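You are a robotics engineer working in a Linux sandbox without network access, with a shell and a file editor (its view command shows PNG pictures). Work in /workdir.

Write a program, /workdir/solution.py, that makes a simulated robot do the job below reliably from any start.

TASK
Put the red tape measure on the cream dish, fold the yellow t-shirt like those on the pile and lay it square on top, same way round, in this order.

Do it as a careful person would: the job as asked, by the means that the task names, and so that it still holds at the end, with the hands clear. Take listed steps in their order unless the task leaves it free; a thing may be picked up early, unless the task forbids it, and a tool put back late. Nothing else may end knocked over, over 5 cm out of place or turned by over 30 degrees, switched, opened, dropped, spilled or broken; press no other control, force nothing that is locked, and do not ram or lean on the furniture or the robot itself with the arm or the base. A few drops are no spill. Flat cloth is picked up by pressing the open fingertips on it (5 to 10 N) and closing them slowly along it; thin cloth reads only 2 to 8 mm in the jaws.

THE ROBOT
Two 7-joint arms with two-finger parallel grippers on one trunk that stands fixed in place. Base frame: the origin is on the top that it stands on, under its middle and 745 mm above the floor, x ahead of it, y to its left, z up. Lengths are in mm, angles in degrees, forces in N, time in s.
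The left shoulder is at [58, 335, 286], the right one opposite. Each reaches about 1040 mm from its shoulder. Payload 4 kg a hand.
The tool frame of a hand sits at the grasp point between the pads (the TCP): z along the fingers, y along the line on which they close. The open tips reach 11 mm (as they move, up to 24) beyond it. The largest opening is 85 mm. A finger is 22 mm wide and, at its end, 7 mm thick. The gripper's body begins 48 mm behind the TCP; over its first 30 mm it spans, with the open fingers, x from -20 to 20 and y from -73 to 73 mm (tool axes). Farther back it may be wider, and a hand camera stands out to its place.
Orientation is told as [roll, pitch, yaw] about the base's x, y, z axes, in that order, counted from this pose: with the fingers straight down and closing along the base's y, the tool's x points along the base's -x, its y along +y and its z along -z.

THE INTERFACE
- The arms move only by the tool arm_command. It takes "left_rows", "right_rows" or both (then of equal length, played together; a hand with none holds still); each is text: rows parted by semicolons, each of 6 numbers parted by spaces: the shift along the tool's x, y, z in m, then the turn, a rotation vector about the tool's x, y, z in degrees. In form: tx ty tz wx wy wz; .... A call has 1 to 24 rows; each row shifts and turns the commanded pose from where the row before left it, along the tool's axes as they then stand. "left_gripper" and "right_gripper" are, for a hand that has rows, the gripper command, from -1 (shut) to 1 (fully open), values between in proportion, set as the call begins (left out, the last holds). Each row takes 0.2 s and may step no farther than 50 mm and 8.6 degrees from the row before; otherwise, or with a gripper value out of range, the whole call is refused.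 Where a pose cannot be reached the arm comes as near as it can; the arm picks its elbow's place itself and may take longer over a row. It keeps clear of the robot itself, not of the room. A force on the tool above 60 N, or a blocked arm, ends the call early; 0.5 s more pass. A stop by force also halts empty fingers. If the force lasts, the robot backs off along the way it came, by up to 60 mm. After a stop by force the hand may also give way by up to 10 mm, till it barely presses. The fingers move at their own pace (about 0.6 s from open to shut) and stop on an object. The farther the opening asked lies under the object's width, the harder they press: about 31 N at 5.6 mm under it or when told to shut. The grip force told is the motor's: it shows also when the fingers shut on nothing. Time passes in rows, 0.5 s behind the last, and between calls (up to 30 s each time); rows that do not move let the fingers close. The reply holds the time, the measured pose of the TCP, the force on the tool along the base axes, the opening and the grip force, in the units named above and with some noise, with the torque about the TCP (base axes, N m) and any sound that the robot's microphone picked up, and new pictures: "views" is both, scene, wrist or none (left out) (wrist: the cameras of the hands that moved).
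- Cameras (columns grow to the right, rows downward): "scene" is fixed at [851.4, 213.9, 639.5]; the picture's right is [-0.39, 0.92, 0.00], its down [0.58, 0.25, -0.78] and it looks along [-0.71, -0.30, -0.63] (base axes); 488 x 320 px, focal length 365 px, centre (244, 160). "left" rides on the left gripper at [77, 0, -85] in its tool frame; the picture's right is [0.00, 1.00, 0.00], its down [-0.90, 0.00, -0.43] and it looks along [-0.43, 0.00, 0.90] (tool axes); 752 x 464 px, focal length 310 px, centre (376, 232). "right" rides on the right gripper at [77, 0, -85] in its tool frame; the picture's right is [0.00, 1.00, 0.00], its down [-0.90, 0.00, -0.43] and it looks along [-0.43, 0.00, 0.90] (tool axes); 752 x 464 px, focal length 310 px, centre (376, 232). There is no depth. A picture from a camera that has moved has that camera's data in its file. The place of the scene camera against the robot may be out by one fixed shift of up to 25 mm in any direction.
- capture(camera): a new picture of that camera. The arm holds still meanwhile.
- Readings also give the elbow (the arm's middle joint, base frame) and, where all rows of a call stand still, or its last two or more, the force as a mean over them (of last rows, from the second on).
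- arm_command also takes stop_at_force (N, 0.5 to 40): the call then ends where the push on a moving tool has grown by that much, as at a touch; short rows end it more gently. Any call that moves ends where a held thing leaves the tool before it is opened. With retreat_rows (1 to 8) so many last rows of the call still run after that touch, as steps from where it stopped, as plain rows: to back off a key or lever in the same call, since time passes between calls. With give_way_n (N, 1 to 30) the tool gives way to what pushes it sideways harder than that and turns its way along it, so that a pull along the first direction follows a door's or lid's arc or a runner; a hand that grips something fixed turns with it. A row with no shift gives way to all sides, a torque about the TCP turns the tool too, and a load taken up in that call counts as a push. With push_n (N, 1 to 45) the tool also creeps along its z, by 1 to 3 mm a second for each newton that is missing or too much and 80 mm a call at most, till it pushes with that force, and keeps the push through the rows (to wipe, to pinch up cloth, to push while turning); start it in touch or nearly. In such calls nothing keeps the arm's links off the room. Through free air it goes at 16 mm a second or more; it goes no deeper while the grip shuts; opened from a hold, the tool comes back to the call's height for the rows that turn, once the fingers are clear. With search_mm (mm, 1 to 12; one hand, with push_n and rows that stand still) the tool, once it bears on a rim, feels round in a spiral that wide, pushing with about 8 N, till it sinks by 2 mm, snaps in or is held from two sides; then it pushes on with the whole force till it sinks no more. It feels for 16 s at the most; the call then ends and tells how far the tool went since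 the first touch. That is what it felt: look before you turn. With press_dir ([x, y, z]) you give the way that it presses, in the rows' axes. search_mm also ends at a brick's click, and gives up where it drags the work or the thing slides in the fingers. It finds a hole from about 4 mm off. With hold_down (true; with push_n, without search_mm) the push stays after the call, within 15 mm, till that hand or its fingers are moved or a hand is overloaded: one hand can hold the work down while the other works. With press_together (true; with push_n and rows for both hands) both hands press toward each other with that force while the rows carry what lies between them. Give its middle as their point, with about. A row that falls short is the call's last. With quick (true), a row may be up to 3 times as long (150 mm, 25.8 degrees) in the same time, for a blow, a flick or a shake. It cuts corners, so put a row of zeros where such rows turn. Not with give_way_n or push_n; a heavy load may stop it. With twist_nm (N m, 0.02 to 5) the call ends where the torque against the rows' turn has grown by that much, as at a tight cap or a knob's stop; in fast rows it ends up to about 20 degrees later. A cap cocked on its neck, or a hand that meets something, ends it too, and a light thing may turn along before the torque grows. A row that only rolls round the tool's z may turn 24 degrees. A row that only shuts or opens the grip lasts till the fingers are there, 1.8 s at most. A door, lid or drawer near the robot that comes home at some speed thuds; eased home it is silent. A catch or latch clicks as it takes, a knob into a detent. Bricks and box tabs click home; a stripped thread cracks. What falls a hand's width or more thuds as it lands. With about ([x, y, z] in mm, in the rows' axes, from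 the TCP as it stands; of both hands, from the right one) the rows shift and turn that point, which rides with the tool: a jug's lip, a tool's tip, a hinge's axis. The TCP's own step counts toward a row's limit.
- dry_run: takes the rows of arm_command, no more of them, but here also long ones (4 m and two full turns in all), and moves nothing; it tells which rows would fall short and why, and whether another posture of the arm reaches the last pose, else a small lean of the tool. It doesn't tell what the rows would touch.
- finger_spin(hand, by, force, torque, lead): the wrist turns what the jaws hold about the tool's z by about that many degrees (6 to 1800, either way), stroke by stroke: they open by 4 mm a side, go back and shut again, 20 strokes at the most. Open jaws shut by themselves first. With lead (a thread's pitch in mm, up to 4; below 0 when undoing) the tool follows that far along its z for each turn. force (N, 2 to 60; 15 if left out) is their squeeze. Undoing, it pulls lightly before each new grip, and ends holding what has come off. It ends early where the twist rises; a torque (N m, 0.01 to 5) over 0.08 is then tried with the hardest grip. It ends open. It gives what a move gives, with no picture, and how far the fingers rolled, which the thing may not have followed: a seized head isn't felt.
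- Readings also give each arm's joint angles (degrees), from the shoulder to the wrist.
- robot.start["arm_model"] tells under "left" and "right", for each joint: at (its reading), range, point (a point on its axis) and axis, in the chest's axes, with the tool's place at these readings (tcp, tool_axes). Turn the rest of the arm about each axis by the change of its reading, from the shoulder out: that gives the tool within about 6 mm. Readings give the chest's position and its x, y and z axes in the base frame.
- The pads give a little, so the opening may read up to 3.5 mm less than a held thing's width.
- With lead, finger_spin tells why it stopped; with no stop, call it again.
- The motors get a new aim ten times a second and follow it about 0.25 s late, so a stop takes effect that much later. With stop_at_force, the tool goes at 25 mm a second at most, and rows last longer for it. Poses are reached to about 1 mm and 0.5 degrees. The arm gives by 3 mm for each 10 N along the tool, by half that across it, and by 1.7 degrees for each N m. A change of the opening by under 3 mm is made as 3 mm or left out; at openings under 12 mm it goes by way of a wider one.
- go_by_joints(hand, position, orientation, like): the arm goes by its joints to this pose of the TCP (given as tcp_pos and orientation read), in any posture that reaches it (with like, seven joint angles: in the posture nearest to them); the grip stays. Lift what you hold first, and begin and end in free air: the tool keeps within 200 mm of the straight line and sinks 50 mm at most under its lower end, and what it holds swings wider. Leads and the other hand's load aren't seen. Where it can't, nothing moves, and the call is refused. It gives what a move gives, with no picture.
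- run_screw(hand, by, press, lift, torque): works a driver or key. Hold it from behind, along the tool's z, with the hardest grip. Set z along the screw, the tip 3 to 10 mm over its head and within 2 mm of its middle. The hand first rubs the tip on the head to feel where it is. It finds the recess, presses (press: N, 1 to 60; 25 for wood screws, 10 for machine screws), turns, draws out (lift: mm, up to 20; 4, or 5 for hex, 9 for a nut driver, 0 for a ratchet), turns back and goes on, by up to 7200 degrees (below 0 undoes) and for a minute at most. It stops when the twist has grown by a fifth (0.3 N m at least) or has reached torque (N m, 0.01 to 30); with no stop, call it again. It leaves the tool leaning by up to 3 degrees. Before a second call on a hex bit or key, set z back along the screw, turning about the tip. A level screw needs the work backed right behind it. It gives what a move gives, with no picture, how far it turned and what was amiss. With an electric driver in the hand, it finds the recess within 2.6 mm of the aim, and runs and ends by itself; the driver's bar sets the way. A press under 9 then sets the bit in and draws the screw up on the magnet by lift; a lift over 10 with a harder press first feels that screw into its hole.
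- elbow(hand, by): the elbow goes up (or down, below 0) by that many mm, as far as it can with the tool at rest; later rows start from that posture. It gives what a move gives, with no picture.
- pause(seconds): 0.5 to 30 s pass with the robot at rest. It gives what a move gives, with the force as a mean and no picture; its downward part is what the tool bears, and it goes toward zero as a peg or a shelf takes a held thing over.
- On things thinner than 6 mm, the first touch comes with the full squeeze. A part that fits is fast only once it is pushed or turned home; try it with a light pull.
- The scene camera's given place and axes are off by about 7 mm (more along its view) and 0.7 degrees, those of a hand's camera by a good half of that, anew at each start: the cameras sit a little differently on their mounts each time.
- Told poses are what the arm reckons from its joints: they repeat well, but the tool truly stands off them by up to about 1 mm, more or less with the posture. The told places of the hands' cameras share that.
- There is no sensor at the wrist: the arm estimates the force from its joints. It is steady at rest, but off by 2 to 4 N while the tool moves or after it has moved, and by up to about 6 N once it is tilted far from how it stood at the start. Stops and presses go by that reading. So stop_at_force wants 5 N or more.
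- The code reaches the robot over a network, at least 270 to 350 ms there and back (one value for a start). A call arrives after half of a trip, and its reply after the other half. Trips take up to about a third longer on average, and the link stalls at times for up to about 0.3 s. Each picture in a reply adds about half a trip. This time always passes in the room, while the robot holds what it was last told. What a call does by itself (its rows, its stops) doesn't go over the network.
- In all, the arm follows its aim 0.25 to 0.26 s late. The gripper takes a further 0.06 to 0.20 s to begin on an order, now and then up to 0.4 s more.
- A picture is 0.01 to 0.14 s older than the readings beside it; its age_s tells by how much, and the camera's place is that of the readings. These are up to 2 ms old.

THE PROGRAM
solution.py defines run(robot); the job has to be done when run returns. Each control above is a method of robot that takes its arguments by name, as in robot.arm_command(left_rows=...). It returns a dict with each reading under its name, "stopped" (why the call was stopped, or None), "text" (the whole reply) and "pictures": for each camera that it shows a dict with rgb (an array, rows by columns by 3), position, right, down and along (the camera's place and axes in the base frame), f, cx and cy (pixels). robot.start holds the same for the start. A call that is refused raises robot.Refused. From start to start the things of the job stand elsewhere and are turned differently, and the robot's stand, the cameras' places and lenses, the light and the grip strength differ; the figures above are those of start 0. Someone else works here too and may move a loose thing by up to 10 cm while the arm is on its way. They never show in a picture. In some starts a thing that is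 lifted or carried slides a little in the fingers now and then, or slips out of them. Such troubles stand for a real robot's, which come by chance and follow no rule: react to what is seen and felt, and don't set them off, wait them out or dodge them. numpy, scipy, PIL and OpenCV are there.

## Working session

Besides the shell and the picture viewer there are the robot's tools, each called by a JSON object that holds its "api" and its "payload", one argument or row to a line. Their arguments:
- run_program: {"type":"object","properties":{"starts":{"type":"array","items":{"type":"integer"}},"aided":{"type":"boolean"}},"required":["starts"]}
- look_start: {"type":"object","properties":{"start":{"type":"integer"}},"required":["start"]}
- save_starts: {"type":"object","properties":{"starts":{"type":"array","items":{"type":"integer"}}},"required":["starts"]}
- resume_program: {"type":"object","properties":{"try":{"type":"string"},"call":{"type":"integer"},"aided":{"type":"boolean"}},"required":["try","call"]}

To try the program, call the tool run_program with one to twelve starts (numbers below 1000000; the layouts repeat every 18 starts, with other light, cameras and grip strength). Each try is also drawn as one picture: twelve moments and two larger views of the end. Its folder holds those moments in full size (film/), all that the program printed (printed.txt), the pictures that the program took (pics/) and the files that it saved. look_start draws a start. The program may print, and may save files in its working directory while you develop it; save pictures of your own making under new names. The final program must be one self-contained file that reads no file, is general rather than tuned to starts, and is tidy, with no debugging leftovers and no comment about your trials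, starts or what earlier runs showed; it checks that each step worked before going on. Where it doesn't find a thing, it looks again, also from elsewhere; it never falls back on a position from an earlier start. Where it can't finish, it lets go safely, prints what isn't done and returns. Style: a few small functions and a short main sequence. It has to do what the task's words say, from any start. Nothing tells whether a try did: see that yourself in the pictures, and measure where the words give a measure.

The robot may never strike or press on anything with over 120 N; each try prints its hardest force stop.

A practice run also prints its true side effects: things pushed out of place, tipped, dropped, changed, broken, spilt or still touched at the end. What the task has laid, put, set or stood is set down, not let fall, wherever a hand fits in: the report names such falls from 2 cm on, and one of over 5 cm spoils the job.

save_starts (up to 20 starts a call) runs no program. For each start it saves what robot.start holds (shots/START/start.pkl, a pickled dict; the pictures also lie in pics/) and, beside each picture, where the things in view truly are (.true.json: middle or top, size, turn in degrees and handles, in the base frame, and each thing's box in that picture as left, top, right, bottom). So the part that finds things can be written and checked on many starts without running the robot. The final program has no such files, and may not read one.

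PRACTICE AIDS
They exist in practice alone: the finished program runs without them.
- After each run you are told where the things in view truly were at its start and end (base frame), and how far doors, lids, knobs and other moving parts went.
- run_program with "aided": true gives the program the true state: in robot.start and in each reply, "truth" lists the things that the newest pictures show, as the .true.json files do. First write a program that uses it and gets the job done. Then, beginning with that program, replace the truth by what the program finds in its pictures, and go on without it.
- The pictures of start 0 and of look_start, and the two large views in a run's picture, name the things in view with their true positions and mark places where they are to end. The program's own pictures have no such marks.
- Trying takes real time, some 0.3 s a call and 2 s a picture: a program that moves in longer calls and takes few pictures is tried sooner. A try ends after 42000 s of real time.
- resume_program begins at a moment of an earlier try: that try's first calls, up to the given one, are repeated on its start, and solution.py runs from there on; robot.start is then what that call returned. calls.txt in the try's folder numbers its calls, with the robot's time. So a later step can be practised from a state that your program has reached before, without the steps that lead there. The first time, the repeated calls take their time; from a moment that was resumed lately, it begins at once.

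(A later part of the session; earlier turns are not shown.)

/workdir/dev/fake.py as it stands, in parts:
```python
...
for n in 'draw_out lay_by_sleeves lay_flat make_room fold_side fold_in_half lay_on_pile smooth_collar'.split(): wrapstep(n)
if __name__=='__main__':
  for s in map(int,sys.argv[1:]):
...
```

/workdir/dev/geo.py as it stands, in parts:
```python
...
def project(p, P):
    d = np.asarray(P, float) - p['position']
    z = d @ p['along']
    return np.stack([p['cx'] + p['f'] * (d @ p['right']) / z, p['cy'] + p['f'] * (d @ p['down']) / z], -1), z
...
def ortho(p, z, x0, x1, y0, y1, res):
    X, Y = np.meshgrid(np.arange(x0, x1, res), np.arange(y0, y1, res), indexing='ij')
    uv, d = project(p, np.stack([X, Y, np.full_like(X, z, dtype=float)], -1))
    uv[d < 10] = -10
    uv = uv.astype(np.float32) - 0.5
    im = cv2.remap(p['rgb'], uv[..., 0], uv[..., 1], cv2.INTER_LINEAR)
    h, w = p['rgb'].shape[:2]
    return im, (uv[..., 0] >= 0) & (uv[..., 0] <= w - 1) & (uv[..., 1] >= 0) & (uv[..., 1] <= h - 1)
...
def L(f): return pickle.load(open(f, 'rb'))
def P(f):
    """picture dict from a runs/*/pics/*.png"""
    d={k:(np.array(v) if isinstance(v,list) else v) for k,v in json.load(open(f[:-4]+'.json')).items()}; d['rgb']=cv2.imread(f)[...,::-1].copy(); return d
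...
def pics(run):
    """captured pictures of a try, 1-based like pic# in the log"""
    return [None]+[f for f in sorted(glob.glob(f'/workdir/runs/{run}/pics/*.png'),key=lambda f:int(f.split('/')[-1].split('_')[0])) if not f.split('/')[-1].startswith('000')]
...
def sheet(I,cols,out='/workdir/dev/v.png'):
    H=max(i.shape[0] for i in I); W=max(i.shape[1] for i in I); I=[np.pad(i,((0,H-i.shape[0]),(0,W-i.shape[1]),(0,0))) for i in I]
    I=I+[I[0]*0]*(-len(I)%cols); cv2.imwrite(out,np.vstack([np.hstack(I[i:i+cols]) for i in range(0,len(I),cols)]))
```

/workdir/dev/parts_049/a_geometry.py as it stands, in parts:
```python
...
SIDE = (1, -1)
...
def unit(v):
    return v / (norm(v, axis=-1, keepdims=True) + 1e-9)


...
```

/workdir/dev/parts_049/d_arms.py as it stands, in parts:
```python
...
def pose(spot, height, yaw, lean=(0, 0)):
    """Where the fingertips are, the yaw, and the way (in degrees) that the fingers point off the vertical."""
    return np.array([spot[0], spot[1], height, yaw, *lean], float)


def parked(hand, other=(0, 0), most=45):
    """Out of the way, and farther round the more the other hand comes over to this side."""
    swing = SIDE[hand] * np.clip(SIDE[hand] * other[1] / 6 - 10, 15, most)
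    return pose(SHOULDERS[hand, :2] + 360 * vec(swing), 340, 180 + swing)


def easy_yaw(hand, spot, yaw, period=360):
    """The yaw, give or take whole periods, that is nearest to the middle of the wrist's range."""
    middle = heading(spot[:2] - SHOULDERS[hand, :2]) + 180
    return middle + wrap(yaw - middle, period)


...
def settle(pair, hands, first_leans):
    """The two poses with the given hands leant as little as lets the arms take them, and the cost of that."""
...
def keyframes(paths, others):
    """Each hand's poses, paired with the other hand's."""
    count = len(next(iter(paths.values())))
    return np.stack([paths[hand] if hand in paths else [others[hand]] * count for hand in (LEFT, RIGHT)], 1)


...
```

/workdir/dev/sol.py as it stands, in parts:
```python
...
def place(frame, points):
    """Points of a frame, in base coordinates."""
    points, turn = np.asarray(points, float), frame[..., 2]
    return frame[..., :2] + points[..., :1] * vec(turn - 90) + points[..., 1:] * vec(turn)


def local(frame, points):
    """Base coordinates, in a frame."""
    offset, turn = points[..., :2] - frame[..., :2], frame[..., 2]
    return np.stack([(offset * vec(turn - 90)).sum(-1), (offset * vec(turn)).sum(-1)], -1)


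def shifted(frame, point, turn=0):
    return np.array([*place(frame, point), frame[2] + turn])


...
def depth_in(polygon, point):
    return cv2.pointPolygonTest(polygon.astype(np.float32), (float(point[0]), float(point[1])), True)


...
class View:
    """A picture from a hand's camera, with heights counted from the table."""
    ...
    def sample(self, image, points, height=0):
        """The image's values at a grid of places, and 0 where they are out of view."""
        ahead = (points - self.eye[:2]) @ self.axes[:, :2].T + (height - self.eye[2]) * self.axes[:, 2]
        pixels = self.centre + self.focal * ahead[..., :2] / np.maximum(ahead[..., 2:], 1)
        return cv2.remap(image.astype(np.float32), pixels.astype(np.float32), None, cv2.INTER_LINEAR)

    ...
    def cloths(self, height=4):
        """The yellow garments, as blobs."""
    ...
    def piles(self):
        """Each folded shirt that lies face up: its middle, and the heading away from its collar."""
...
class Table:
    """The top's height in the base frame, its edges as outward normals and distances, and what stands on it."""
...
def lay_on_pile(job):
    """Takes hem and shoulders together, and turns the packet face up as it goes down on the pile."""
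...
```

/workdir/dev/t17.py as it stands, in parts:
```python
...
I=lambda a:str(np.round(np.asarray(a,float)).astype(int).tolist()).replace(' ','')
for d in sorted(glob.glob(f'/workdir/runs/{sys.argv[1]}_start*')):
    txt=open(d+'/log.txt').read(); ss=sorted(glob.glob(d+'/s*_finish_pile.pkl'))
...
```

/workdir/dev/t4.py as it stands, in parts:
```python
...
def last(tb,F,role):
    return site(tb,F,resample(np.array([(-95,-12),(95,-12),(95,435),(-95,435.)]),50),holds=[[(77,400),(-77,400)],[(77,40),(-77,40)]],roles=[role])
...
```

{"api": "run_program", "payload": {
  "starts": [258,259,260,261,262,263,264,265,266,267,268,269]
}}

```text
start 258: the program ran to its end; ended at 530 s after 230 calls; force stops 0; side effects: none; picture: runs/049_start258/film.png
truly, at the start (base frame, mm): red tape measure middle [431.0, 170.0, 7.0], turned -95.0 degrees; cream dish middle [391.0, 440.0, 8.0], turned 99.0 degrees; yellow t-shirt middle [258.0, -141.0, 22.0], its own corners (two of the hem, then the upper outer ends) [[256.0, -123.0, -2.0], [221.0, -179.0, -2.0], [199.0, -215.0, 2.0], [293.0, -49.0, -2.0]], the middle of its top edge [156.0, -195.0, -2.0], 24% lying open; folded yellow t-shirt middle [732.0, 282.0, 45.0]; folded yellow t-shirt middle [730.0, 288.0, 26.0]; folded yellow t-shirt middle [727.0, 280.0, 6.0]; shallow palm tray middle [528.0, 661.0, 19.0], turned 37.0 degrees
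truly, at the end (base frame, mm): red tape measure middle [392.0, 438.0, 12.0], turned -96.0 degrees; cream dish middle [391.0, 440.0, 8.0], turned 99.0 degrees; yellow t-shirt middle [729.0, 279.0, 49.0], its own corners (two of the hem, then the upper outer ends) [[653.0, 344.0, 56.0], [715.0, 356.0, 44.0], [671.0, 273.0, 50.0], [732.0, 318.0, 50.0]], the middle of its top edge [682.0, 378.0, 54.0], 26% lying open; shallow palm tray middle [528.0, 661.0, 19.0], turned 37.0 degrees

start 259: the program ran to its end; ended at 816 s after 352 calls; force stops 0; side effects: none; picture: runs/049_start259/film.png
truly, at the start (base frame, mm): red tape measure middle [139.0, 54.0, 8.0], turned 175.0 degrees; cream dish middle [38.0, 175.0, 10.0], turned -84.0 degrees; yellow t-shirt middle [206.0, -114.0, 24.0], its own corners (two of the hem, then the upper outer ends) [[187.0, -113.0, 0.0], [237.0, -158.0, 0.0], [268.0, -186.0, 4.0], [120.0, -65.0, -1.0]], the middle of its top edge [241.0, -224.0, 0.0], 24% lying open
truly, at the end (base frame, mm): red tape measure middle [31.0, 184.0, 13.0], turned -179.0 degrees; cream dish middle [31.0, 184.0, 10.0], turned -77.0 degrees; yellow t-shirt middle [200.0, 524.0, 52.0], its own corners (two of the hem, then the upper outer ends) [[107.0, 459.0, 54.0], [135.0, 561.0, 47.0], [183.0, 487.0, 54.0], [190.0, 546.0, 50.0]], the middle of its top edge [97.0, 514.0, 58.0], 25% lying open; folded yellow t-shirt middle [192.0, 525.0, 34.0]; folded yellow t-shirt middle [186.0, 525.0, 19.0]; folded yellow t-shirt middle [194.0, 521.0, 5.0]

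start 260: the program ran to its end; ended at 556 s after 242 calls; force stops 0; side effects: none; picture: runs/049_start260/film.png
truly, at the start (base frame, mm): red tape measure middle [540.0, 144.0, 6.0], turned -147.0 degrees; cream dish middle [327.0, 413.0, 8.0], turned -58.0 degrees; yellow t-shirt middle [210.0, -1.0, 22.0], its own corners (two of the hem, then the upper outer ends) [[202.0, 16.0, -2.0], [188.0, -49.0, -2.0], [180.0, -91.0, 2.0], [210.0, 98.0, -3.0]], the middle of its top edge [134.0, -86.0, -2.0], 24% lying open; folded yellow t-shirt middle [636.0, 299.0, 45.0]; folded yellow t-shirt middle [632.0, 304.0, 25.0]; folded yellow t-shirt middle [633.0, 296.0, 6.0]; shallow palm tray middle [394.0, 726.0, 19.0], turned 42.0 degrees
truly, at the end (base frame, mm): red tape measure middle [328.0, 410.0, 11.0], turned -147.0 degrees; cream dish middle [328.0, 413.0, 8.0], turned -58.0 degrees; yellow t-shirt middle [640.0, 289.0, 49.0], its own corners (two of the hem, then the upper outer ends) [[551.0, 336.0, 52.0], [601.0, 356.0, 48.0], [596.0, 271.0, 52.0], [670.0, 313.0, 46.0]], the middle of its top edge [571.0, 365.0, 48.0], 24% lying open; folded yellow t-shirt middle [634.0, 301.0, 32.0]; folded yellow t-shirt middle [630.0, 305.0, 17.0]; folded yellow t-shirt middle [632.0, 296.0, 3.0]

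start 261: the program ran to its end; ended at 672 s after 286 calls; force stops 0; side effects: none; picture: runs/049_start261/film.png
truly, at the start (base frame, mm): red tape measure middle [401.0, 179.0, 10.0], turned 53.0 degrees; cream dish middle [253.0, 258.0, 11.0], turned -130.0 degrees; yellow t-shirt middle [257.0, -137.0, 25.0], its own corners (two of the hem, then the upper outer ends) [[247.0, -121.0, 1.0], [239.0, -187.0, 1.0], [235.0, -229.0, 5.0], [248.0, -39.0, 1.0]], the middle of its top edge [188.0, -229.0, 1.0], 24% lying open; folded yellow t-shirt middle [530.0, 435.0, 48.0]; folded yellow t-shirt middle [525.0, 439.0, 29.0]; folded yellow t-shirt middle [528.0, 431.0, 9.0]
truly, at the end (base frame, mm): red tape measure middle [259.0, 261.0, 15.0], turned 53.0 degrees; cream dish middle [253.0, 258.0, 11.0], turned -130.0 degrees; yellow t-shirt middle [532.0, 431.0, 53.0], its own corners (two of the hem, then the upper outer ends) [[422.0, 434.0, 52.0], [479.0, 489.0, 52.0], [485.0, 404.0, 49.0], [542.0, 442.0, 49.0]], the middle of its top edge [444.0, 492.0, 60.0], 27% lying open; folded yellow t-shirt middle [528.0, 438.0, 35.0]; folded yellow t-shirt middle [524.0, 440.0, 21.0]; folded yellow t-shirt middle [527.0, 432.0, 7.0]

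start 262: the program ran to its end; ended at 656 s after 292 calls; force stops 0; side effects: none; picture: runs/049_start262/film.png
truly, at the start (base frame, mm): red tape measure middle [226.0, 211.0, 9.0], turned 126.0 degrees; cream dish middle [38.0, 201.0, 11.0], turned -81.0 degrees; yellow t-shirt middle [223.0, -185.0, 25.0], its own corners (two of the hem, then the upper outer ends) [[204.0, -182.0, 0.0], [249.0, -231.0, 1.0], [278.0, -262.0, 5.0], [142.0, -127.0, 0.0]], the middle of its top edge [248.0, -297.0, 1.0], 24% lying open; folded yellow t-shirt middle [283.0, 410.0, 48.0]; folded yellow t-shirt middle [277.0, 411.0, 28.0]; folded yellow t-shirt middle [283.0, 405.0, 9.0]
truly, at the end (base frame, mm): red tape measure middle [40.0, 203.0, 14.0], turned 124.0 degrees; cream dish middle [39.0, 202.0, 11.0], turned -81.0 degrees; yellow t-shirt middle [290.0, 407.0, 52.0], its own corners (two of the hem, then the upper outer ends) [[196.0, 359.0, 55.0], [202.0, 436.0, 52.0], [260.0, 350.0, 49.0], [278.0, 432.0, 49.0]], the middle of its top edge [180.0, 426.0, 55.0], 27% lying open; folded yellow t-shirt middle [280.0, 410.0, 35.0]; folded yellow t-shirt middle [275.0, 411.0, 20.0]; folded yellow t-shirt middle [282.0, 405.0, 6.0]

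start 263: the program ran to its end; ended at 655 s after 288 calls; force stops 0; side effects: none; picture: runs/049_start263/film.png
truly, at the start (base frame, mm): red tape measure middle [388.0, -2.0, 3.0], turned -95.0 degrees; cream dish middle [330.0, 186.0, 4.0], turned 43.0 degrees; yellow t-shirt middle [182.0, -80.0, 18.0], its own corners (two of the hem, then the upper outer ends) [[169.0, -65.0, -6.0], [170.0, -132.0, -6.0], [171.0, -174.0, -2.0], [161.0, 17.0, -7.0]], the middle of its top edge [125.0, -180.0, -6.0], 24% lying open; folded yellow t-shirt middle [587.0, 361.0, 41.0]; folded yellow t-shirt middle [583.0, 365.0, 21.0]; folded yellow t-shirt middle [585.0, 357.0, 2.0]
truly, at the end (base frame, mm): red tape measure middle [332.0, 186.0, 8.0], turned -103.0 degrees; cream dish middle [331.0, 188.0, 4.0], turned 35.0 degrees; yellow t-shirt middle [599.0, 354.0, 45.0], its own corners (two of the hem, then the upper outer ends) [[508.0, 360.0, 47.0], [533.0, 413.0, 46.0], [536.0, 328.0, 44.0], [603.0, 409.0, 46.0]], the middle of its top edge [502.0, 411.0, 47.0], 27% lying open; folded yellow t-shirt middle [585.0, 363.0, 28.0]; folded yellow t-shirt middle [581.0, 366.0, 13.0]; folded yellow t-shirt middle [585.0, 357.0, -1.0]; shallow palm tray middle [347.0, 658.0, 15.0], turned 47.0 degrees

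start 264: the program ran to its end; ended at 567 s after 243 calls; force stops 0; side effects: none; picture: runs/049_start264/film.png
truly, at the start (base frame, mm): red tape measure middle [340.0, 34.0, 7.0], turned -49.0 degrees; cream dish middle [219.0, 361.0, 8.0], turned -59.0 degrees; yellow t-shirt middle [241.0, -99.0, 22.0], its own corners (two of the hem, then the upper outer ends) [[235.0, -81.0, -2.0], [212.0, -144.0, -2.0], [198.0, -184.0, 2.0], [256.0, -1.0, -3.0]], the middle of its top edge [153.0, -173.0, -2.0], 24% lying open; folded yellow t-shirt middle [601.0, 249.0, 45.0]; folded yellow t-shirt middle [597.0, 253.0, 25.0]; folded yellow t-shirt middle [599.0, 245.0, 6.0]
truly, at the end (base frame, mm): red tape measure middle [222.0, 359.0, 12.0], turned -50.0 degrees; cream dish middle [219.0, 361.0, 8.0], turned -59.0 degrees; yellow t-shirt middle [622.0, 240.0, 50.0], its own corners (two of the hem, then the upper outer ends) [[517.0, 250.0, 53.0], [562.0, 304.0, 49.0], [563.0, 197.0, 53.0], [627.0, 296.0, 45.0]], the middle of its top edge [523.0, 292.0, 52.0], 27% lying open; folded yellow t-shirt middle [601.0, 251.0, 33.0]; shallow palm tray middle [367.0, 653.0, 19.0], turned 45.0 degrees; folded yellow t-shirt middle [596.0, 254.0, 18.0]; folded yellow t-shirt middle [599.0, 245.0, 4.0]

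start 265: the program ran to its end; ended at 709 s after 314 calls; force stops 0; side effects: none; picture: runs/049_start265/film.png
truly, at the start (base frame, mm): red tape measure middle [363.0, 380.0, 3.0], turned -46.0 degrees; cream dish middle [345.0, 124.0, 5.0], turned -52.0 degrees; yellow t-shirt middle [159.0, -57.0, 18.0], its own corners (two of the hem, then the upper outer ends) [[155.0, -38.0, -6.0], [128.0, -99.0, -6.0], [111.0, -138.0, -2.0], [180.0, 40.0, -6.0]], the middle of its top edge [67.0, -124.0, -6.0], 24% lying open; folded yellow t-shirt middle [623.0, 371.0, 41.0]; folded yellow t-shirt middle [618.0, 375.0, 22.0]; folded yellow t-shirt middle [620.0, 367.0, 2.0]; shallow palm tray middle [346.0, 711.0, 15.0], turned 45.0 degrees
truly, at the end (base frame, mm): red tape measure middle [346.0, 125.0, 8.0], turned -51.0 degrees; cream dish middle [346.0, 126.0, 5.0], turned -57.0 degrees; yellow t-shirt middle [646.0, 353.0, 46.0], its own corners (two of the hem, then the upper outer ends) [[577.0, 368.0, 37.0], [637.0, 447.0, 42.0], [601.0, 336.0, 53.0], [626.0, 409.0, 37.0]], the middle of its top edge [540.0, 421.0, 50.0], 28% lying open; folded yellow t-shirt middle [623.0, 371.0, 29.0]; folded yellow t-shirt middle [618.0, 375.0, 14.0]; folded yellow t-shirt middle [620.0, 367.0, 0.0]

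start 266: the program ran to its end; ended at 568 s after 247 calls; force stops 0; side effects: none; picture: runs/049_start266/film.png
truly, at the start (base frame, mm): red tape measure middle [442.0, 143.0, 5.0], turned 94.0 degrees; cream dish middle [334.0, 482.0, 6.0], turned 128.0 degrees; yellow t-shirt middle [119.0, -135.0, 20.0], its own corners (two of the hem, then the upper outer ends) [[111.0, -118.0, -4.0], [98.0, -184.0, -4.0], [90.0, -225.0, 0.0], [119.0, -36.0, -4.0]], the middle of its top edge [43.0, -221.0, -4.0], 24% lying open; folded yellow t-shirt middle [565.0, 365.0, 43.0]; folded yellow t-shirt middle [561.0, 370.0, 24.0]; folded yellow t-shirt middle [562.0, 362.0, 4.0]; shallow palm tray middle [291.0, 698.0, 17.0], turned 44.0 degrees
truly, at the end (base frame, mm): red tape measure middle [336.0, 481.0, 10.0], turned 93.0 degrees; cream dish middle [334.0, 482.0, 6.0], turned 128.0 degrees; yellow t-shirt middle [575.0, 355.0, 48.0], its own corners (two of the hem, then the upper outer ends) [[480.0, 386.0, 49.0], [518.0, 420.0, 47.0], [520.0, 327.0, 48.0], [603.0, 396.0, 44.0]], the middle of its top edge [482.0, 429.0, 53.0], 26% lying open; folded yellow t-shirt middle [561.0, 367.0, 30.0]; folded yellow t-shirt middle [561.0, 370.0, 15.0]; folded yellow t-shirt middle [562.0, 362.0, 2.0]

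start 267: the program ran to its end; ended at 580 s after 254 calls; force stops 0; side effects: none; picture: runs/049_start267/film.png
truly, at the start (base frame, mm): red tape measure middle [295.0, 275.0, 1.0], turned -143.0 degrees; cream dish middle [311.0, 460.0, 2.0], turned 123.0 degrees; yellow t-shirt middle [130.0, -78.0, 16.0], its own corners (two of the hem, then the upper outer ends) [[123.0, -60.0, -8.0], [103.0, -124.0, -8.0], [91.0, -164.0, -4.0], [140.0, 21.0, -8.0]], the middle of its top edge [45.0, -155.0, -8.0], 24% lying open; folded yellow t-shirt middle [668.0, 324.0, 39.0]; folded yellow t-shirt middle [665.0, 329.0, 20.0]; shallow palm tray middle [425.0, 704.0, 13.0], turned 36.0 degrees; folded yellow t-shirt middle [665.0, 320.0, 0.0]
truly, at the end (base frame, mm): red tape measure middle [309.0, 453.0, 6.0], turned -144.0 degrees; cream dish middle [311.0, 460.0, 2.0], turned 123.0 degrees; yellow t-shirt middle [673.0, 319.0, 43.0], its own corners (two of the hem, then the upper outer ends) [[571.0, 358.0, 48.0], [631.0, 387.0, 42.0], [617.0, 293.0, 45.0], [686.0, 375.0, 40.0]], the middle of its top edge [594.0, 396.0, 49.0], 27% lying open; folded yellow t-shirt middle [667.0, 326.0, 26.0]; folded yellow t-shirt middle [664.0, 330.0, 11.0]; shallow palm tray middle [425.0, 704.0, 13.0], turned 36.0 degrees

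start 268: the program ran to its end; ended at 577 s after 250 calls; force stops 0; side effects: none; picture: runs/049_start268/film.png
truly, at the start (base frame, mm): red tape measure middle [385.0, 259.0, 5.0], turned 72.0 degrees; cream dish middle [330.0, 417.0, 7.0], turned -61.0 degrees; yellow t-shirt middle [137.0, -94.0, 21.0], its own corners (two of the hem, then the upper outer ends) [[127.0, -78.0, -3.0], [119.0, -144.0, -3.0], [114.0, -186.0, 1.0], [130.0, 5.0, -4.0]], the middle of its top edge [67.0, -185.0, -3.0], 24% lying open; shallow palm tray middle [389.0, 721.0, 18.0], turned 38.0 degrees; folded yellow t-shirt middle [613.0, 334.0, 44.0]; folded yellow t-shirt middle [610.0, 339.0, 24.0]; folded yellow t-shirt middle [609.0, 330.0, 5.0]
truly, at the end (base frame, mm): red tape measure middle [331.0, 418.0, 10.0], turned 71.0 degrees; cream dish middle [328.0, 418.0, 7.0], turned -60.0 degrees; yellow t-shirt middle [616.0, 319.0, 48.0], its own corners (two of the hem, then the upper outer ends) [[530.0, 367.0, 50.0], [611.0, 407.0, 47.0], [577.0, 336.0, 46.0], [647.0, 367.0, 50.0]], the middle of its top edge [548.0, 402.0, 49.0], 25% lying open; folded yellow t-shirt middle [612.0, 335.0, 31.0]; folded yellow t-shirt middle [609.0, 340.0, 16.0]; folded yellow t-shirt middle [609.0, 331.0, 2.0]

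start 269: the program ran to its end; ended at 706 s after 289 calls; force stops 0; side effects: none; picture: runs/049_start269/film.png
truly, at the start (base frame, mm): red tape measure middle [94.0, -175.0, 8.0], turned 144.0 degrees; cream dish middle [504.0, -161.0, 10.0], turned 139.0 degrees; yellow t-shirt middle [200.0, 107.0, 24.0], its own corners (two of the hem, then the upper outer ends) [[215.0, 95.0, 0.0], [200.0, 160.0, 0.0], [190.0, 201.0, 4.0], [241.0, 17.0, -1.0]], the middle of its top edge [234.0, 217.0, 0.0], 24% lying open
truly, at the end (base frame, mm): red tape measure middle [495.0, -162.0, 13.0], turned 143.0 degrees; cream dish middle [500.0, -162.0, 10.0], turned 141.0 degrees; yellow t-shirt middle [192.0, -509.0, 52.0], its own corners (two of the hem, then the upper outer ends) [[279.0, -479.0, 54.0], [269.0, -515.0, 51.0], [198.0, -544.0, 47.0], [200.0, -484.0, 47.0]], the middle of its top edge [293.0, -513.0, 49.0], 24% lying open; folded yellow t-shirt middle [193.0, -510.0, 35.0]; folded yellow t-shirt middle [198.0, -511.0, 20.0]; folded yellow t-shirt middle [190.0, -505.0, 5.0]; shallow palm tray middle [615.0, -548.0, 21.0], turned -88.0 degrees
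```

```bash
cd /workdir/dev; cmp sol.py ../solution.py && echo same; for d in ../runs/049*; do echo "${d##*start}: $(cat $d/printed.txt | tr '\n' ';' | cut -c1-300)"; done; ls ../runs/049_start265 ../runs/049_start265/film; tail -n 14 ../runs/049_start265/calls.txt | cut -c1-160; ls ../runs/049_start265/pics | tail -8; cat ../runs/049_start265/pics/$(ls ../runs/049_start265/pics | grep json | tail -1) | tr -d ' \n' | cut -c1-400
```

```text
same
258: 
259: 
260: 
261: 
262: 
263: 
264: 
265: 
266: 
267: 
268: 
269: 
../runs/049_start265:
calls.txt
film
film.png
pics
printed.txt
solution.py

../runs/049_start265/film:
00_0s.png
01_25s.png
02_56s.png
03_100s.png
04_134s.png
05_174s.png
06_216s.png
07_272s.png
08_342s.png
09_469s.png
10_581s.png
11_709s.png
301 677.1 s arm_command
302 677.5 s capture
303 681.8 s arm_command
304 682.1 s capture
305 684.6 s arm_command
306 684.9 s capture
307 687.4 s arm_command
308 689.3 s arm_command
309 694.9 s arm_command
310 696.7 s arm_command
311 703.6 s arm_command
312 703.9 s capture
313 706.8 s arm_command
314 708.9 s arm_command
348_left.json
348_left.png
351_left.json
351_left.png
353_left.json
353_left.png
359_left.json
359_left.png
{"position":[399.7,69.5,428.9],"right":[-0.708,-0.7062,0.001],"down":[-0.6373,0.6396,0.4299],"along":[-0.3042,0.3038,-0.9028],"f":310.4,"cx":376.0,"cy":232.0,"age_s":0.048}
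```

```bash
cd /workdir/dev; cat > un.py <<'EOF'
# un.py run cols res [starts]: end state of unaided tries over the outline that the pile had before
import sys; sys.path.insert(0,'/workdir/dev')
from sol import *
from geo import *
def ref(s):
    for f in sorted(glob.glob('/workdir/runs/04[0-8]_start*/s*lay_on_pile.pkl'))[::-1]:
        if int(re.search(r'start(\d+)',f).group(1))%18==s%18: return L(sorted(glob.glob(f.rsplit('/',1)[0]+'/s*.pkl'))[-1])
def tab(s):
    st=ref(s); t=Table(); vars(t).update(st['table']); t.camera_shifts=np.zeros((2,3)); return t,st['job']['pile']
def tcp(p):
    x=-(0.9*p['down']+0.43*p['along']); z=-0.43*p['down']+0.9*p['along']; return p['position']-77*x+109*z
if __name__=='__main__':
  I=[]; res=float(sys.argv[3])
  for d in sorted(glob.glob(f'/workdir/runs/{sys.argv[1]}_start*')):
    run=d.split('/')[-1]; s=int(run[9:])
    if sys.argv[4:] and run[9:] not in sys.argv[4:]: continue
    t,f=tab(s); F=pics(run)[1:]; meta=lambda fn:{k:np.array(v) for k,v in json.load(open(fn[:-4]+'.json')).items()}
    over=[fn for fn in F if norm(tcp(meta(fn))[:2]-place(f,(0,108)))<25]
    b,a=[View(P(fn),int('right' in fn),t) for fn in over[-2:]]
    ps=list(b.piles())
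    if ps: f=shifted(min(ps,key=b.slant),(0,-108))
    ol=lambda v,h:max((o for o,_ in v.cloths(h)),key=lambda o:depth_in(o,place(f,(0,108))))
    ob,oa=local(f,ol(b,47)),local(f,ol(a,56))
    out=max(-depth_in(cv2.convexHull(ob.astype(np.float32))[:,0],q) for q in oa)
    print(s,'pile',np.round([*ob.min(0),*ob.max(0)]).astype(int),'end',np.round([*oa.min(0),*oa.max(0)]).astype(int),'beyond pile %.0f'%out,'hands',b.hand,a.hand)
    Y,X=np.mgrid[-35:260:res,135:-135:-res]; g=place(f,np.dstack([X,Y]))
    im=np.dstack([a.sample(a.rgb[...,c],g,58) for c in (2,1,0)]); im=(255*(im/255)**.85).astype(np.uint8).copy()
    px=lambda q:np.stack([(135-np.array(q)[...,0])/res,(np.array(q)[...,1]+35)/res],-1).astype(np.int32)
    cv2.polylines(im,[px(ob)],True,(255,0,255),1); cv2.putText(im,run[9:],(3,14),0,0.5,(0,255,0),1); I.append(im)
  sheet(I,int(sys.argv[2]))
EOF
python3 un.py 049 6 0.95
```

```text
258 pile [-92  -1  92 220] end [-90 -13  93 216] beyond pile 12 hands 0 0
259 pile [-93  -1  94 221] end [-93  -4  96 218] beyond pile 7 hands 0 0
260 pile [-95  -4  95 223] end [-92  -5  95 222] beyond pile 6 hands 0 0
261 pile [-93  -2  94 221] end [-95 -19  99 217] beyond pile 17 hands 0 0
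262 pile [-95  -4  96 224] end [-97 -12 102 222] beyond pile 15 hands 0 0
263 pile [-92   0  93 220] end [-95  -3  90 222] beyond pile 8 hands 0 0
264 pile [-94  -2  95 222] end [-102   -3   96  238] beyond pile 19 hands 0 0
265 pile [-91   1  91 219] end [-95  -2  95 234] beyond pile 20 hands 0 0
266 pile [-94  -5  95 224] end [-96  -8  92 229] beyond pile 16 hands 0 0
267 pile [-92  -1  93 220] end [-96 -11  91 216] beyond pile 12 hands 0 0
268 pile [-93  -1  93 220] end [-91  -4 100 222] beyond pile 14 hands 0 0
269 pile [-93  -1  93 221] end [-93  -5  89 215] beyond pile 10 hands 1 1
```

View /workdir/dev/v.png

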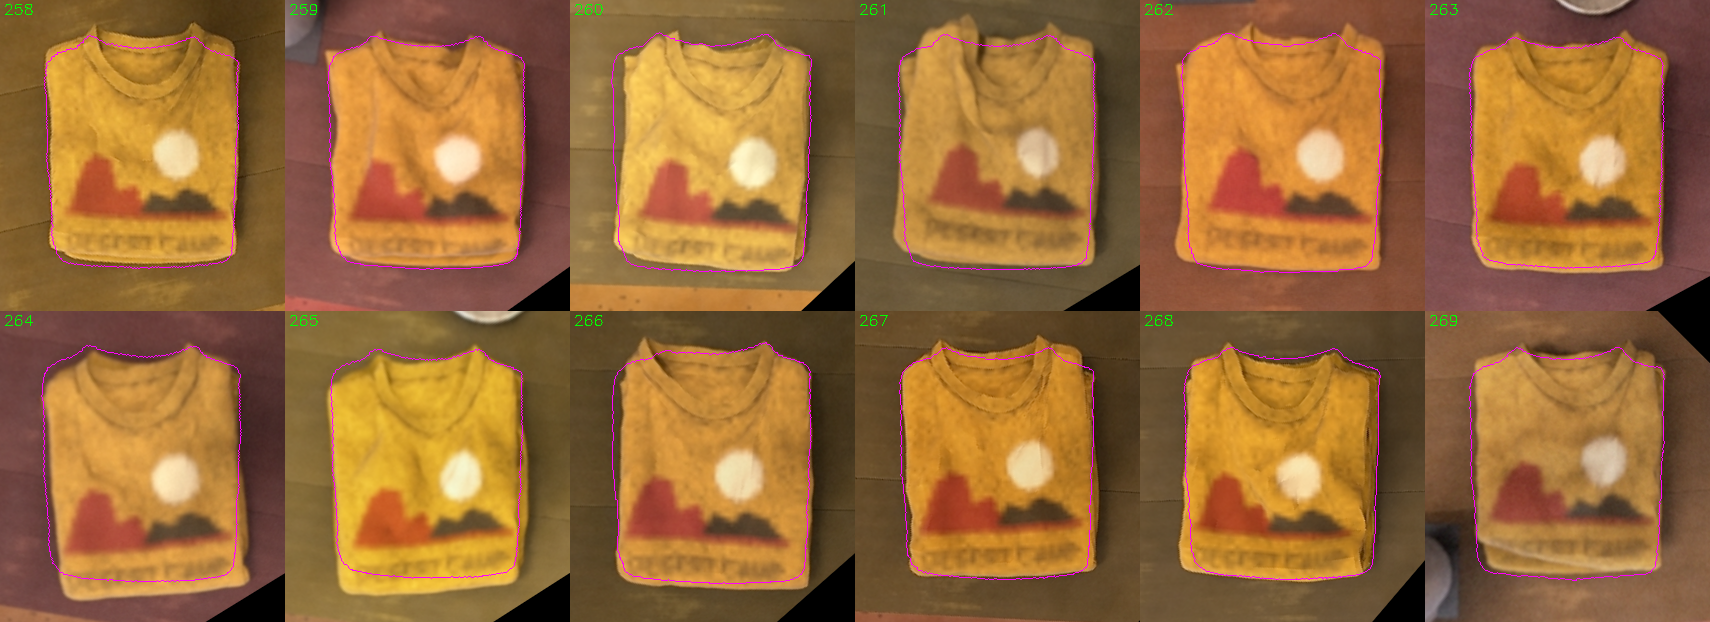

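```bash
cd /workdir/dev; cat > seq.py <<'EOF'
# seq.py cols res R run_start:first:last(negative picture indices) : ortho crops of high pictures in unaided tries
import sys; sys.path.insert(0,'/workdir/dev')
from un import *
I=[]; res,R=float(sys.argv[2]),float(sys.argv[3])
for a in sys.argv[4:]:
    run,items=a.split(':'); s=int(run[4:]); run=run.replace('_','_start'); t,f=tab(s); F=pics(run)
    meta=lambda fn:{k:np.array(v) for k,v in json.load(open(fn[:-4]+'.json')).items()}
    k=[i for i in range(1,len(F)) if norm(tcp(meta(F[i]))[:2]-place(f,(0,108)))<25][-2]
    for it in items.split(','):
        i=k+int(it) if it[0] in '+-' else int(it); p=P(F[i]); c=tcp(p)[:2]
        im,_=ortho(p,t.z+8,c[0]-R,c[0]+R,c[1]-R,c[1]+R,res); im=(255*(im[...,::-1]/255)**0.8).astype(np.uint8).copy()
        cv2.putText(im,f'{s} #{i} {i-k} h{tcp(p)[2]:.0f}',(3,12),0,0.42,(0,255,0),1); I.append(im)
sheet(I,int(sys.argv[1]))
EOF
python3 seq.py 6 1.7 250 049_261:-7,-6,-1 049_265:-7,-6,-1 049_269:-7,-6,-1 049_264:-7,-6,-1; cp v.png v1.png; python3 - <<'EOF'
import cv2,numpy as np
print(cv2.imread('/workdir/runs/049_start261/film.png').shape)
EOF
```

```text
(1000, 1280, 3)
```

View /workdir/dev/v1.png

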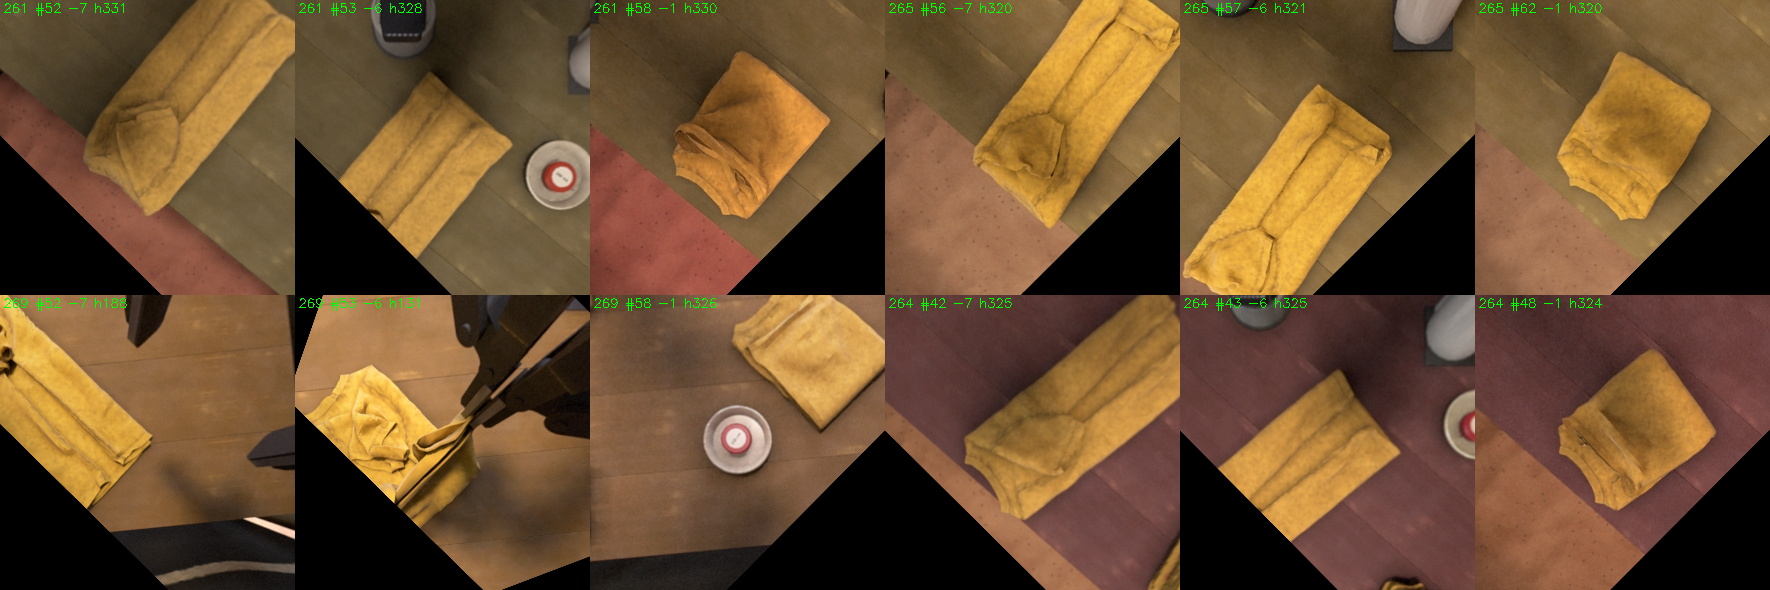

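View /workdir/runs/049_start261/film.png

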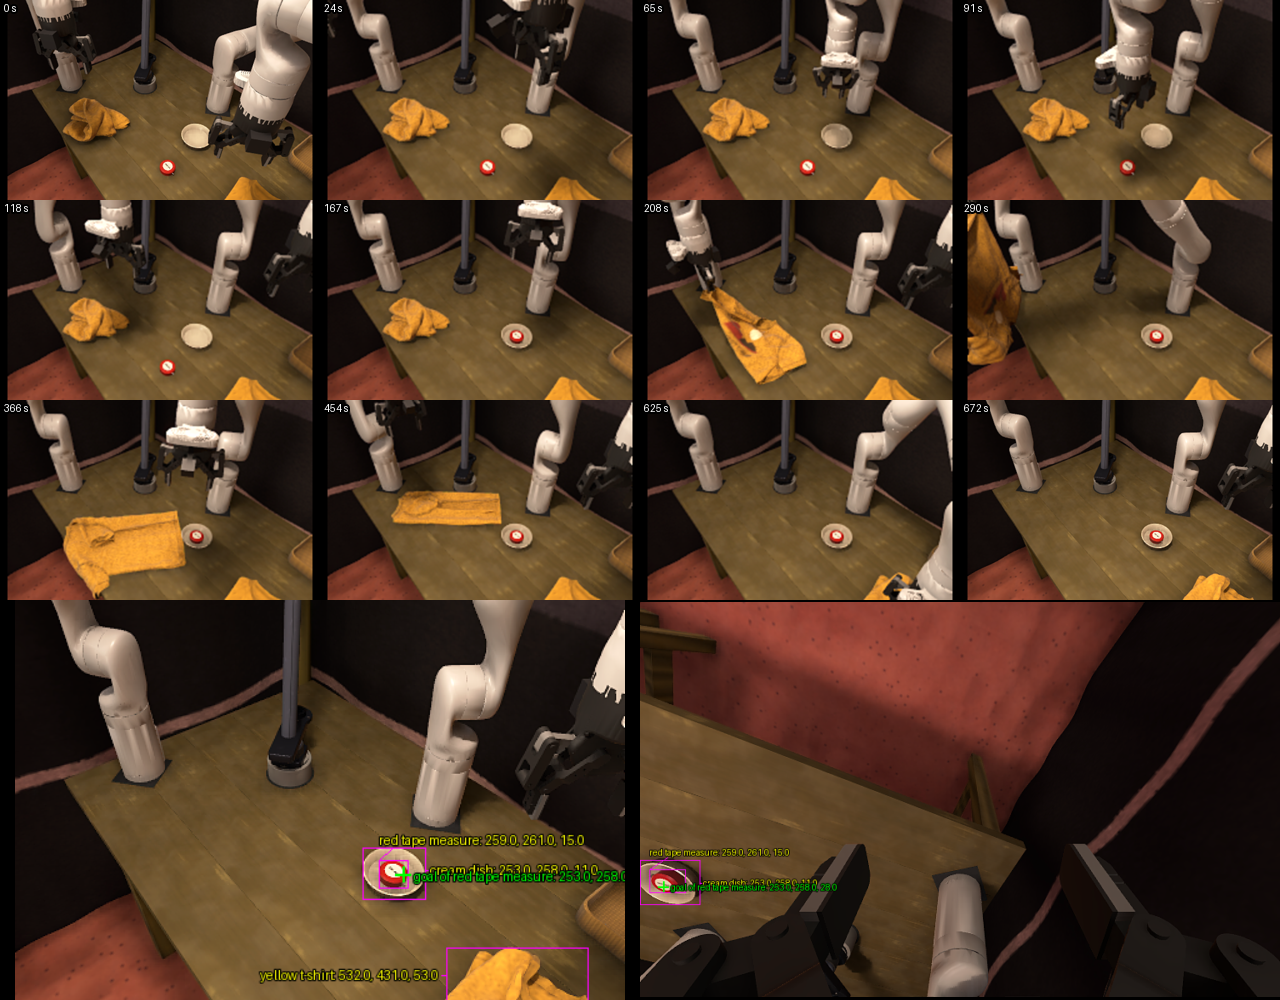

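```bash
cd /workdir/dev; cat > zo.py <<'EOF'
# zo.py cols scale run_start:i,j (negative indices) : raw crops round the pile
import sys; sys.path.insert(0,'/workdir/dev')
from un import *
I=[]
for a in sys.argv[3:]:
    run,items=a.split(':'); s=int(run[4:]); run=run.replace('_','_start'); t,f=tab(s); F=pics(run)
    for it in items.split(','):
        p=P(F[int(it)]); c=np.array([*place(f,(0,100)),50]); al=unit(c-p['position']); r=unit(np.cross(al,[0,0,1.])); d=np.cross(al,r); D=norm(c-p['position']); res=float(sys.argv[2])
        V,U=np.mgrid[-130:130:res,-160:160:res]; uv,z=project(p,c+U[...,None]*r+V[...,None]*d); uv[z<0]=-9
        im=cv2.remap(p['rgb'],*uv.astype(np.float32).transpose(2,0,1),cv2.INTER_CUBIC); im=(255*(im[...,::-1]/255)**0.8).astype(np.uint8).copy()
        cv2.putText(im,f'{s} {it}',(3,12),0,0.42,(0,255,0),1); I.append(im)
sheet(I,int(sys.argv[1]))
EOF
python3 zo.py 4 0.8 049_261:-4,-1 049_269:-4,-1; cp v.png v1.png; python3 - <<'EOF'
import sys; sys.path.insert(0,'/workdir/dev')
from geo import *
I=[]
for f in sorted(glob.glob('/workdir/runs/049_start261/film/*'))[-3:]:
    im=cv2.imread(f); h,w=im.shape[:2]; I.append(cv2.resize(im[int(h*.72):,int(w*.65):],(533,290),interpolation=cv2.INTER_CUBIC))
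sheet([cv2.imread('v1.png'),np.hstack(I)],1)
EOF
```

```text
(no output)
```

View /workdir/dev/v.png

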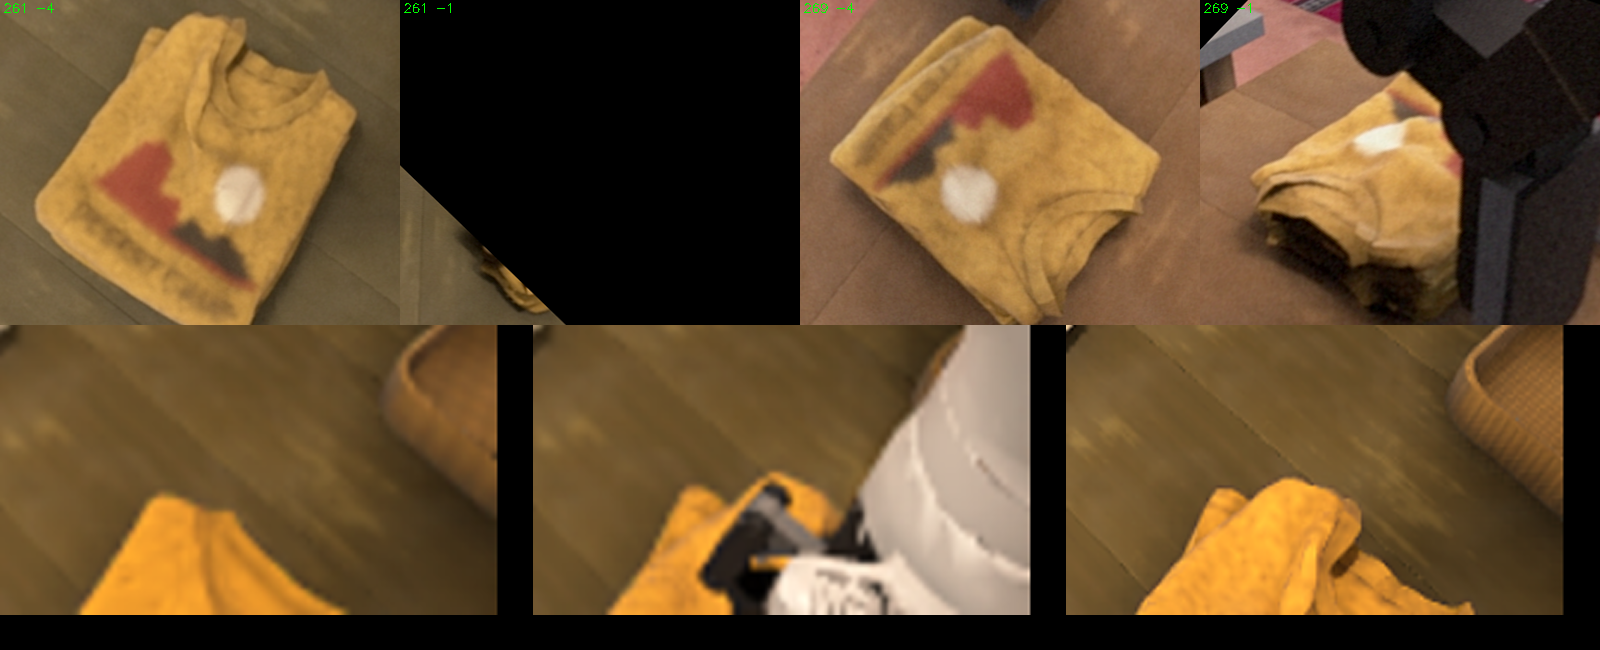

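```bash
cd /workdir/dev; cat side.py | head -20; python3 side.py 048
```

```text
import sys; from geo import *
I=[]
for d in sorted(f for a in sys.argv[1:] for f in glob.glob(f'/workdir/runs/{a}*')):
    m=re.search(r'-> side pic#(\d+)',open(d+'/log.txt').read())
    if m:
        im=cv2.resize(cv2.imread(pics(d.split('/')[-1])[int(m[1])])[:400,126:626],None,fx=0.532,fy=0.532,interpolation=cv2.INTER_AREA); cv2.putText(im,d.split('start')[1],(3,12),0,0.42,(0,255,0),1); I.append(im)
sheet(I,6)
```

View /workdir/dev/v.png

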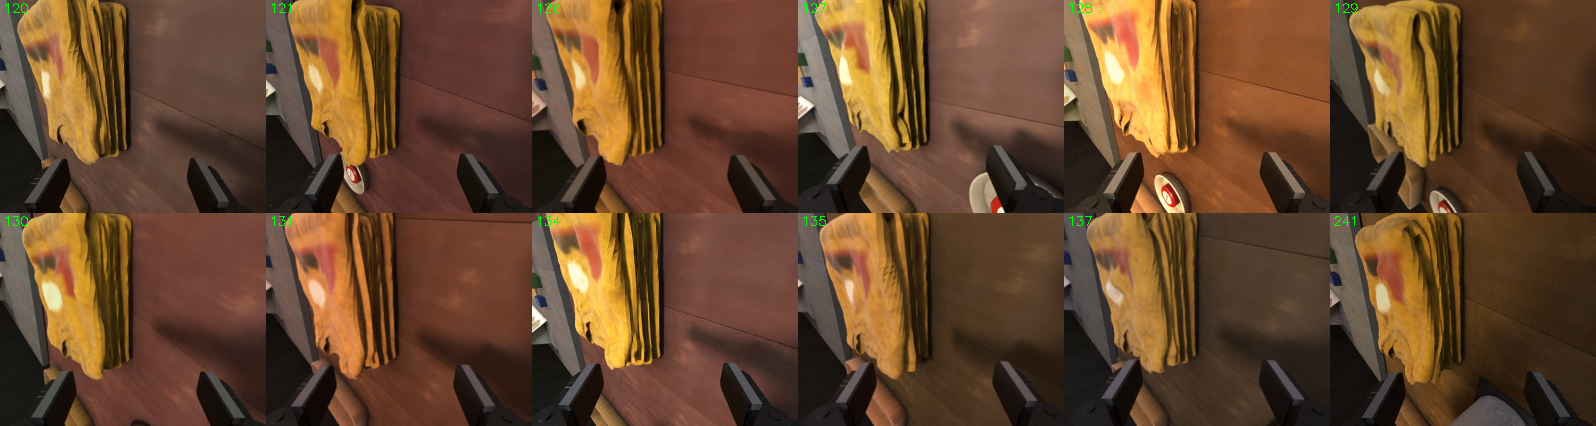

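```bash
cd /workdir/dev; sed -n '222,275p' ../runs/049_start261/calls.txt | awk '{printf "%s:%s%s ",$1,$2,($4=="arm_command"?"":" "$4)}'; echo; cat > t21.py <<'EOF'
import sys; sys.path.insert(0,'/workdir/dev')
from un import *
t,f=tab(17); print(f)
for hand,x in ((0,64),(1,-64)):
  for xx in (x,x-15*np.sign(64)):
    for h in (235,188):
        o=[]
        for y in (170,190,200,210,220,235,255):
            best=[]
            for turn in (90,-90):
                sp=place(f,(xx,y)); k=keyframes({hand:[pose(sp,h,easy_yaw(hand,sp,f[2]+turn))]},[parked(1-hand,(0,-1000*SIDE[hand]),80)]*2)
                p,c=settle(k[0],[hand],np.zeros(4)); best.append('%.0f/%.0f'%(c,norm(p[hand,4:])))
            o.append(f'{y}:'+','.join(best))
        print(hand,xx,h,*o)
EOF
python3 t21.py
```

```text
222:528.1 223:531.2 224:533.9 go_by_joints 225:536.8 226:537.1 capture 227:541.0 228:544.0 229:544.4 capture 230:547.6 231:551.3 232:551.6 capture 233:552.4 capture 234:555.5 235:557.6 236:559.3 237:561.1 238:562.9 239:566.4 240:570.7 241:573.9 242:576.4 243:578.4 244:582.7 245:584.9 246:587.4 247:588.5 248:590.1 249:593.7 250:594.9 251:596.2 252:597.5 253:599.0 254:600.7 255:604.2 256:605.5 257:607.3 258:608.6 259:610.1 260:611.9 261:615.3 262:616.6 263:618.4 264:619.6 265:625.1 266:626.8 267:629.5 268:631.1 269:633.6 270:635.5 271:638.1 272:639.8 273:642.5 274:644.4 275:647.1 
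[ 300.54069768 -502.87346111  181.19332158]
0 64 235 170:24/48,12/35 190:34/56,24/49 200:41/61,35/53 210:51/68,52/59 220:84/68,68/72 235:841/71,105/93 255:6101/19,4077/20
0 64 188 170:21/45,13/35 190:30/54,23/48 200:35/57,30/53 210:47/67,38/61 220:65/78,51/64 235:892/72,106/65 255:7398/31,235/66
0 49 235 170:22/47,9/30 190:31/54,15/38 200:38/61,21/46 210:50/65,30/52 220:105/67,43/56 235:881/68,84/53 255:6156/22,4047/22
0 49 188 170:20/44,7/27 190:29/53,15/38 200:37/59,21/42 210:49/68,27/50 220:67/80,46/47 235:922/74,48/63 255:6684/18,87/64
1 -64 235 170:2/13,0/0 190:2/15,0/0 200:3/16,0/0 210:3/17,0/0 220:3/18,0/0 235:4/19,0/0 255:195/5,0/3
1 -64 188 170:1/11,0/0 190:2/13,0/0 200:2/14,0/0 210:2/15,0/0 220:3/16,0/0 235:3/17,0/0 255:200/9,0/3
1 -79 235 170:2/14,0/0 190:2/16,0/0 200:3/17,0/0 210:3/17,0/0 220:4/19,0/0 235:4/20,0/0 255:196/7,0/3
1 -79 188 170:1/12,0/0 190:2/14,0/0 200:2/15,0/0 210:2/16,0/0 220:3/17,0/0 235:3/18,0/0 255:200/11,0/3
```

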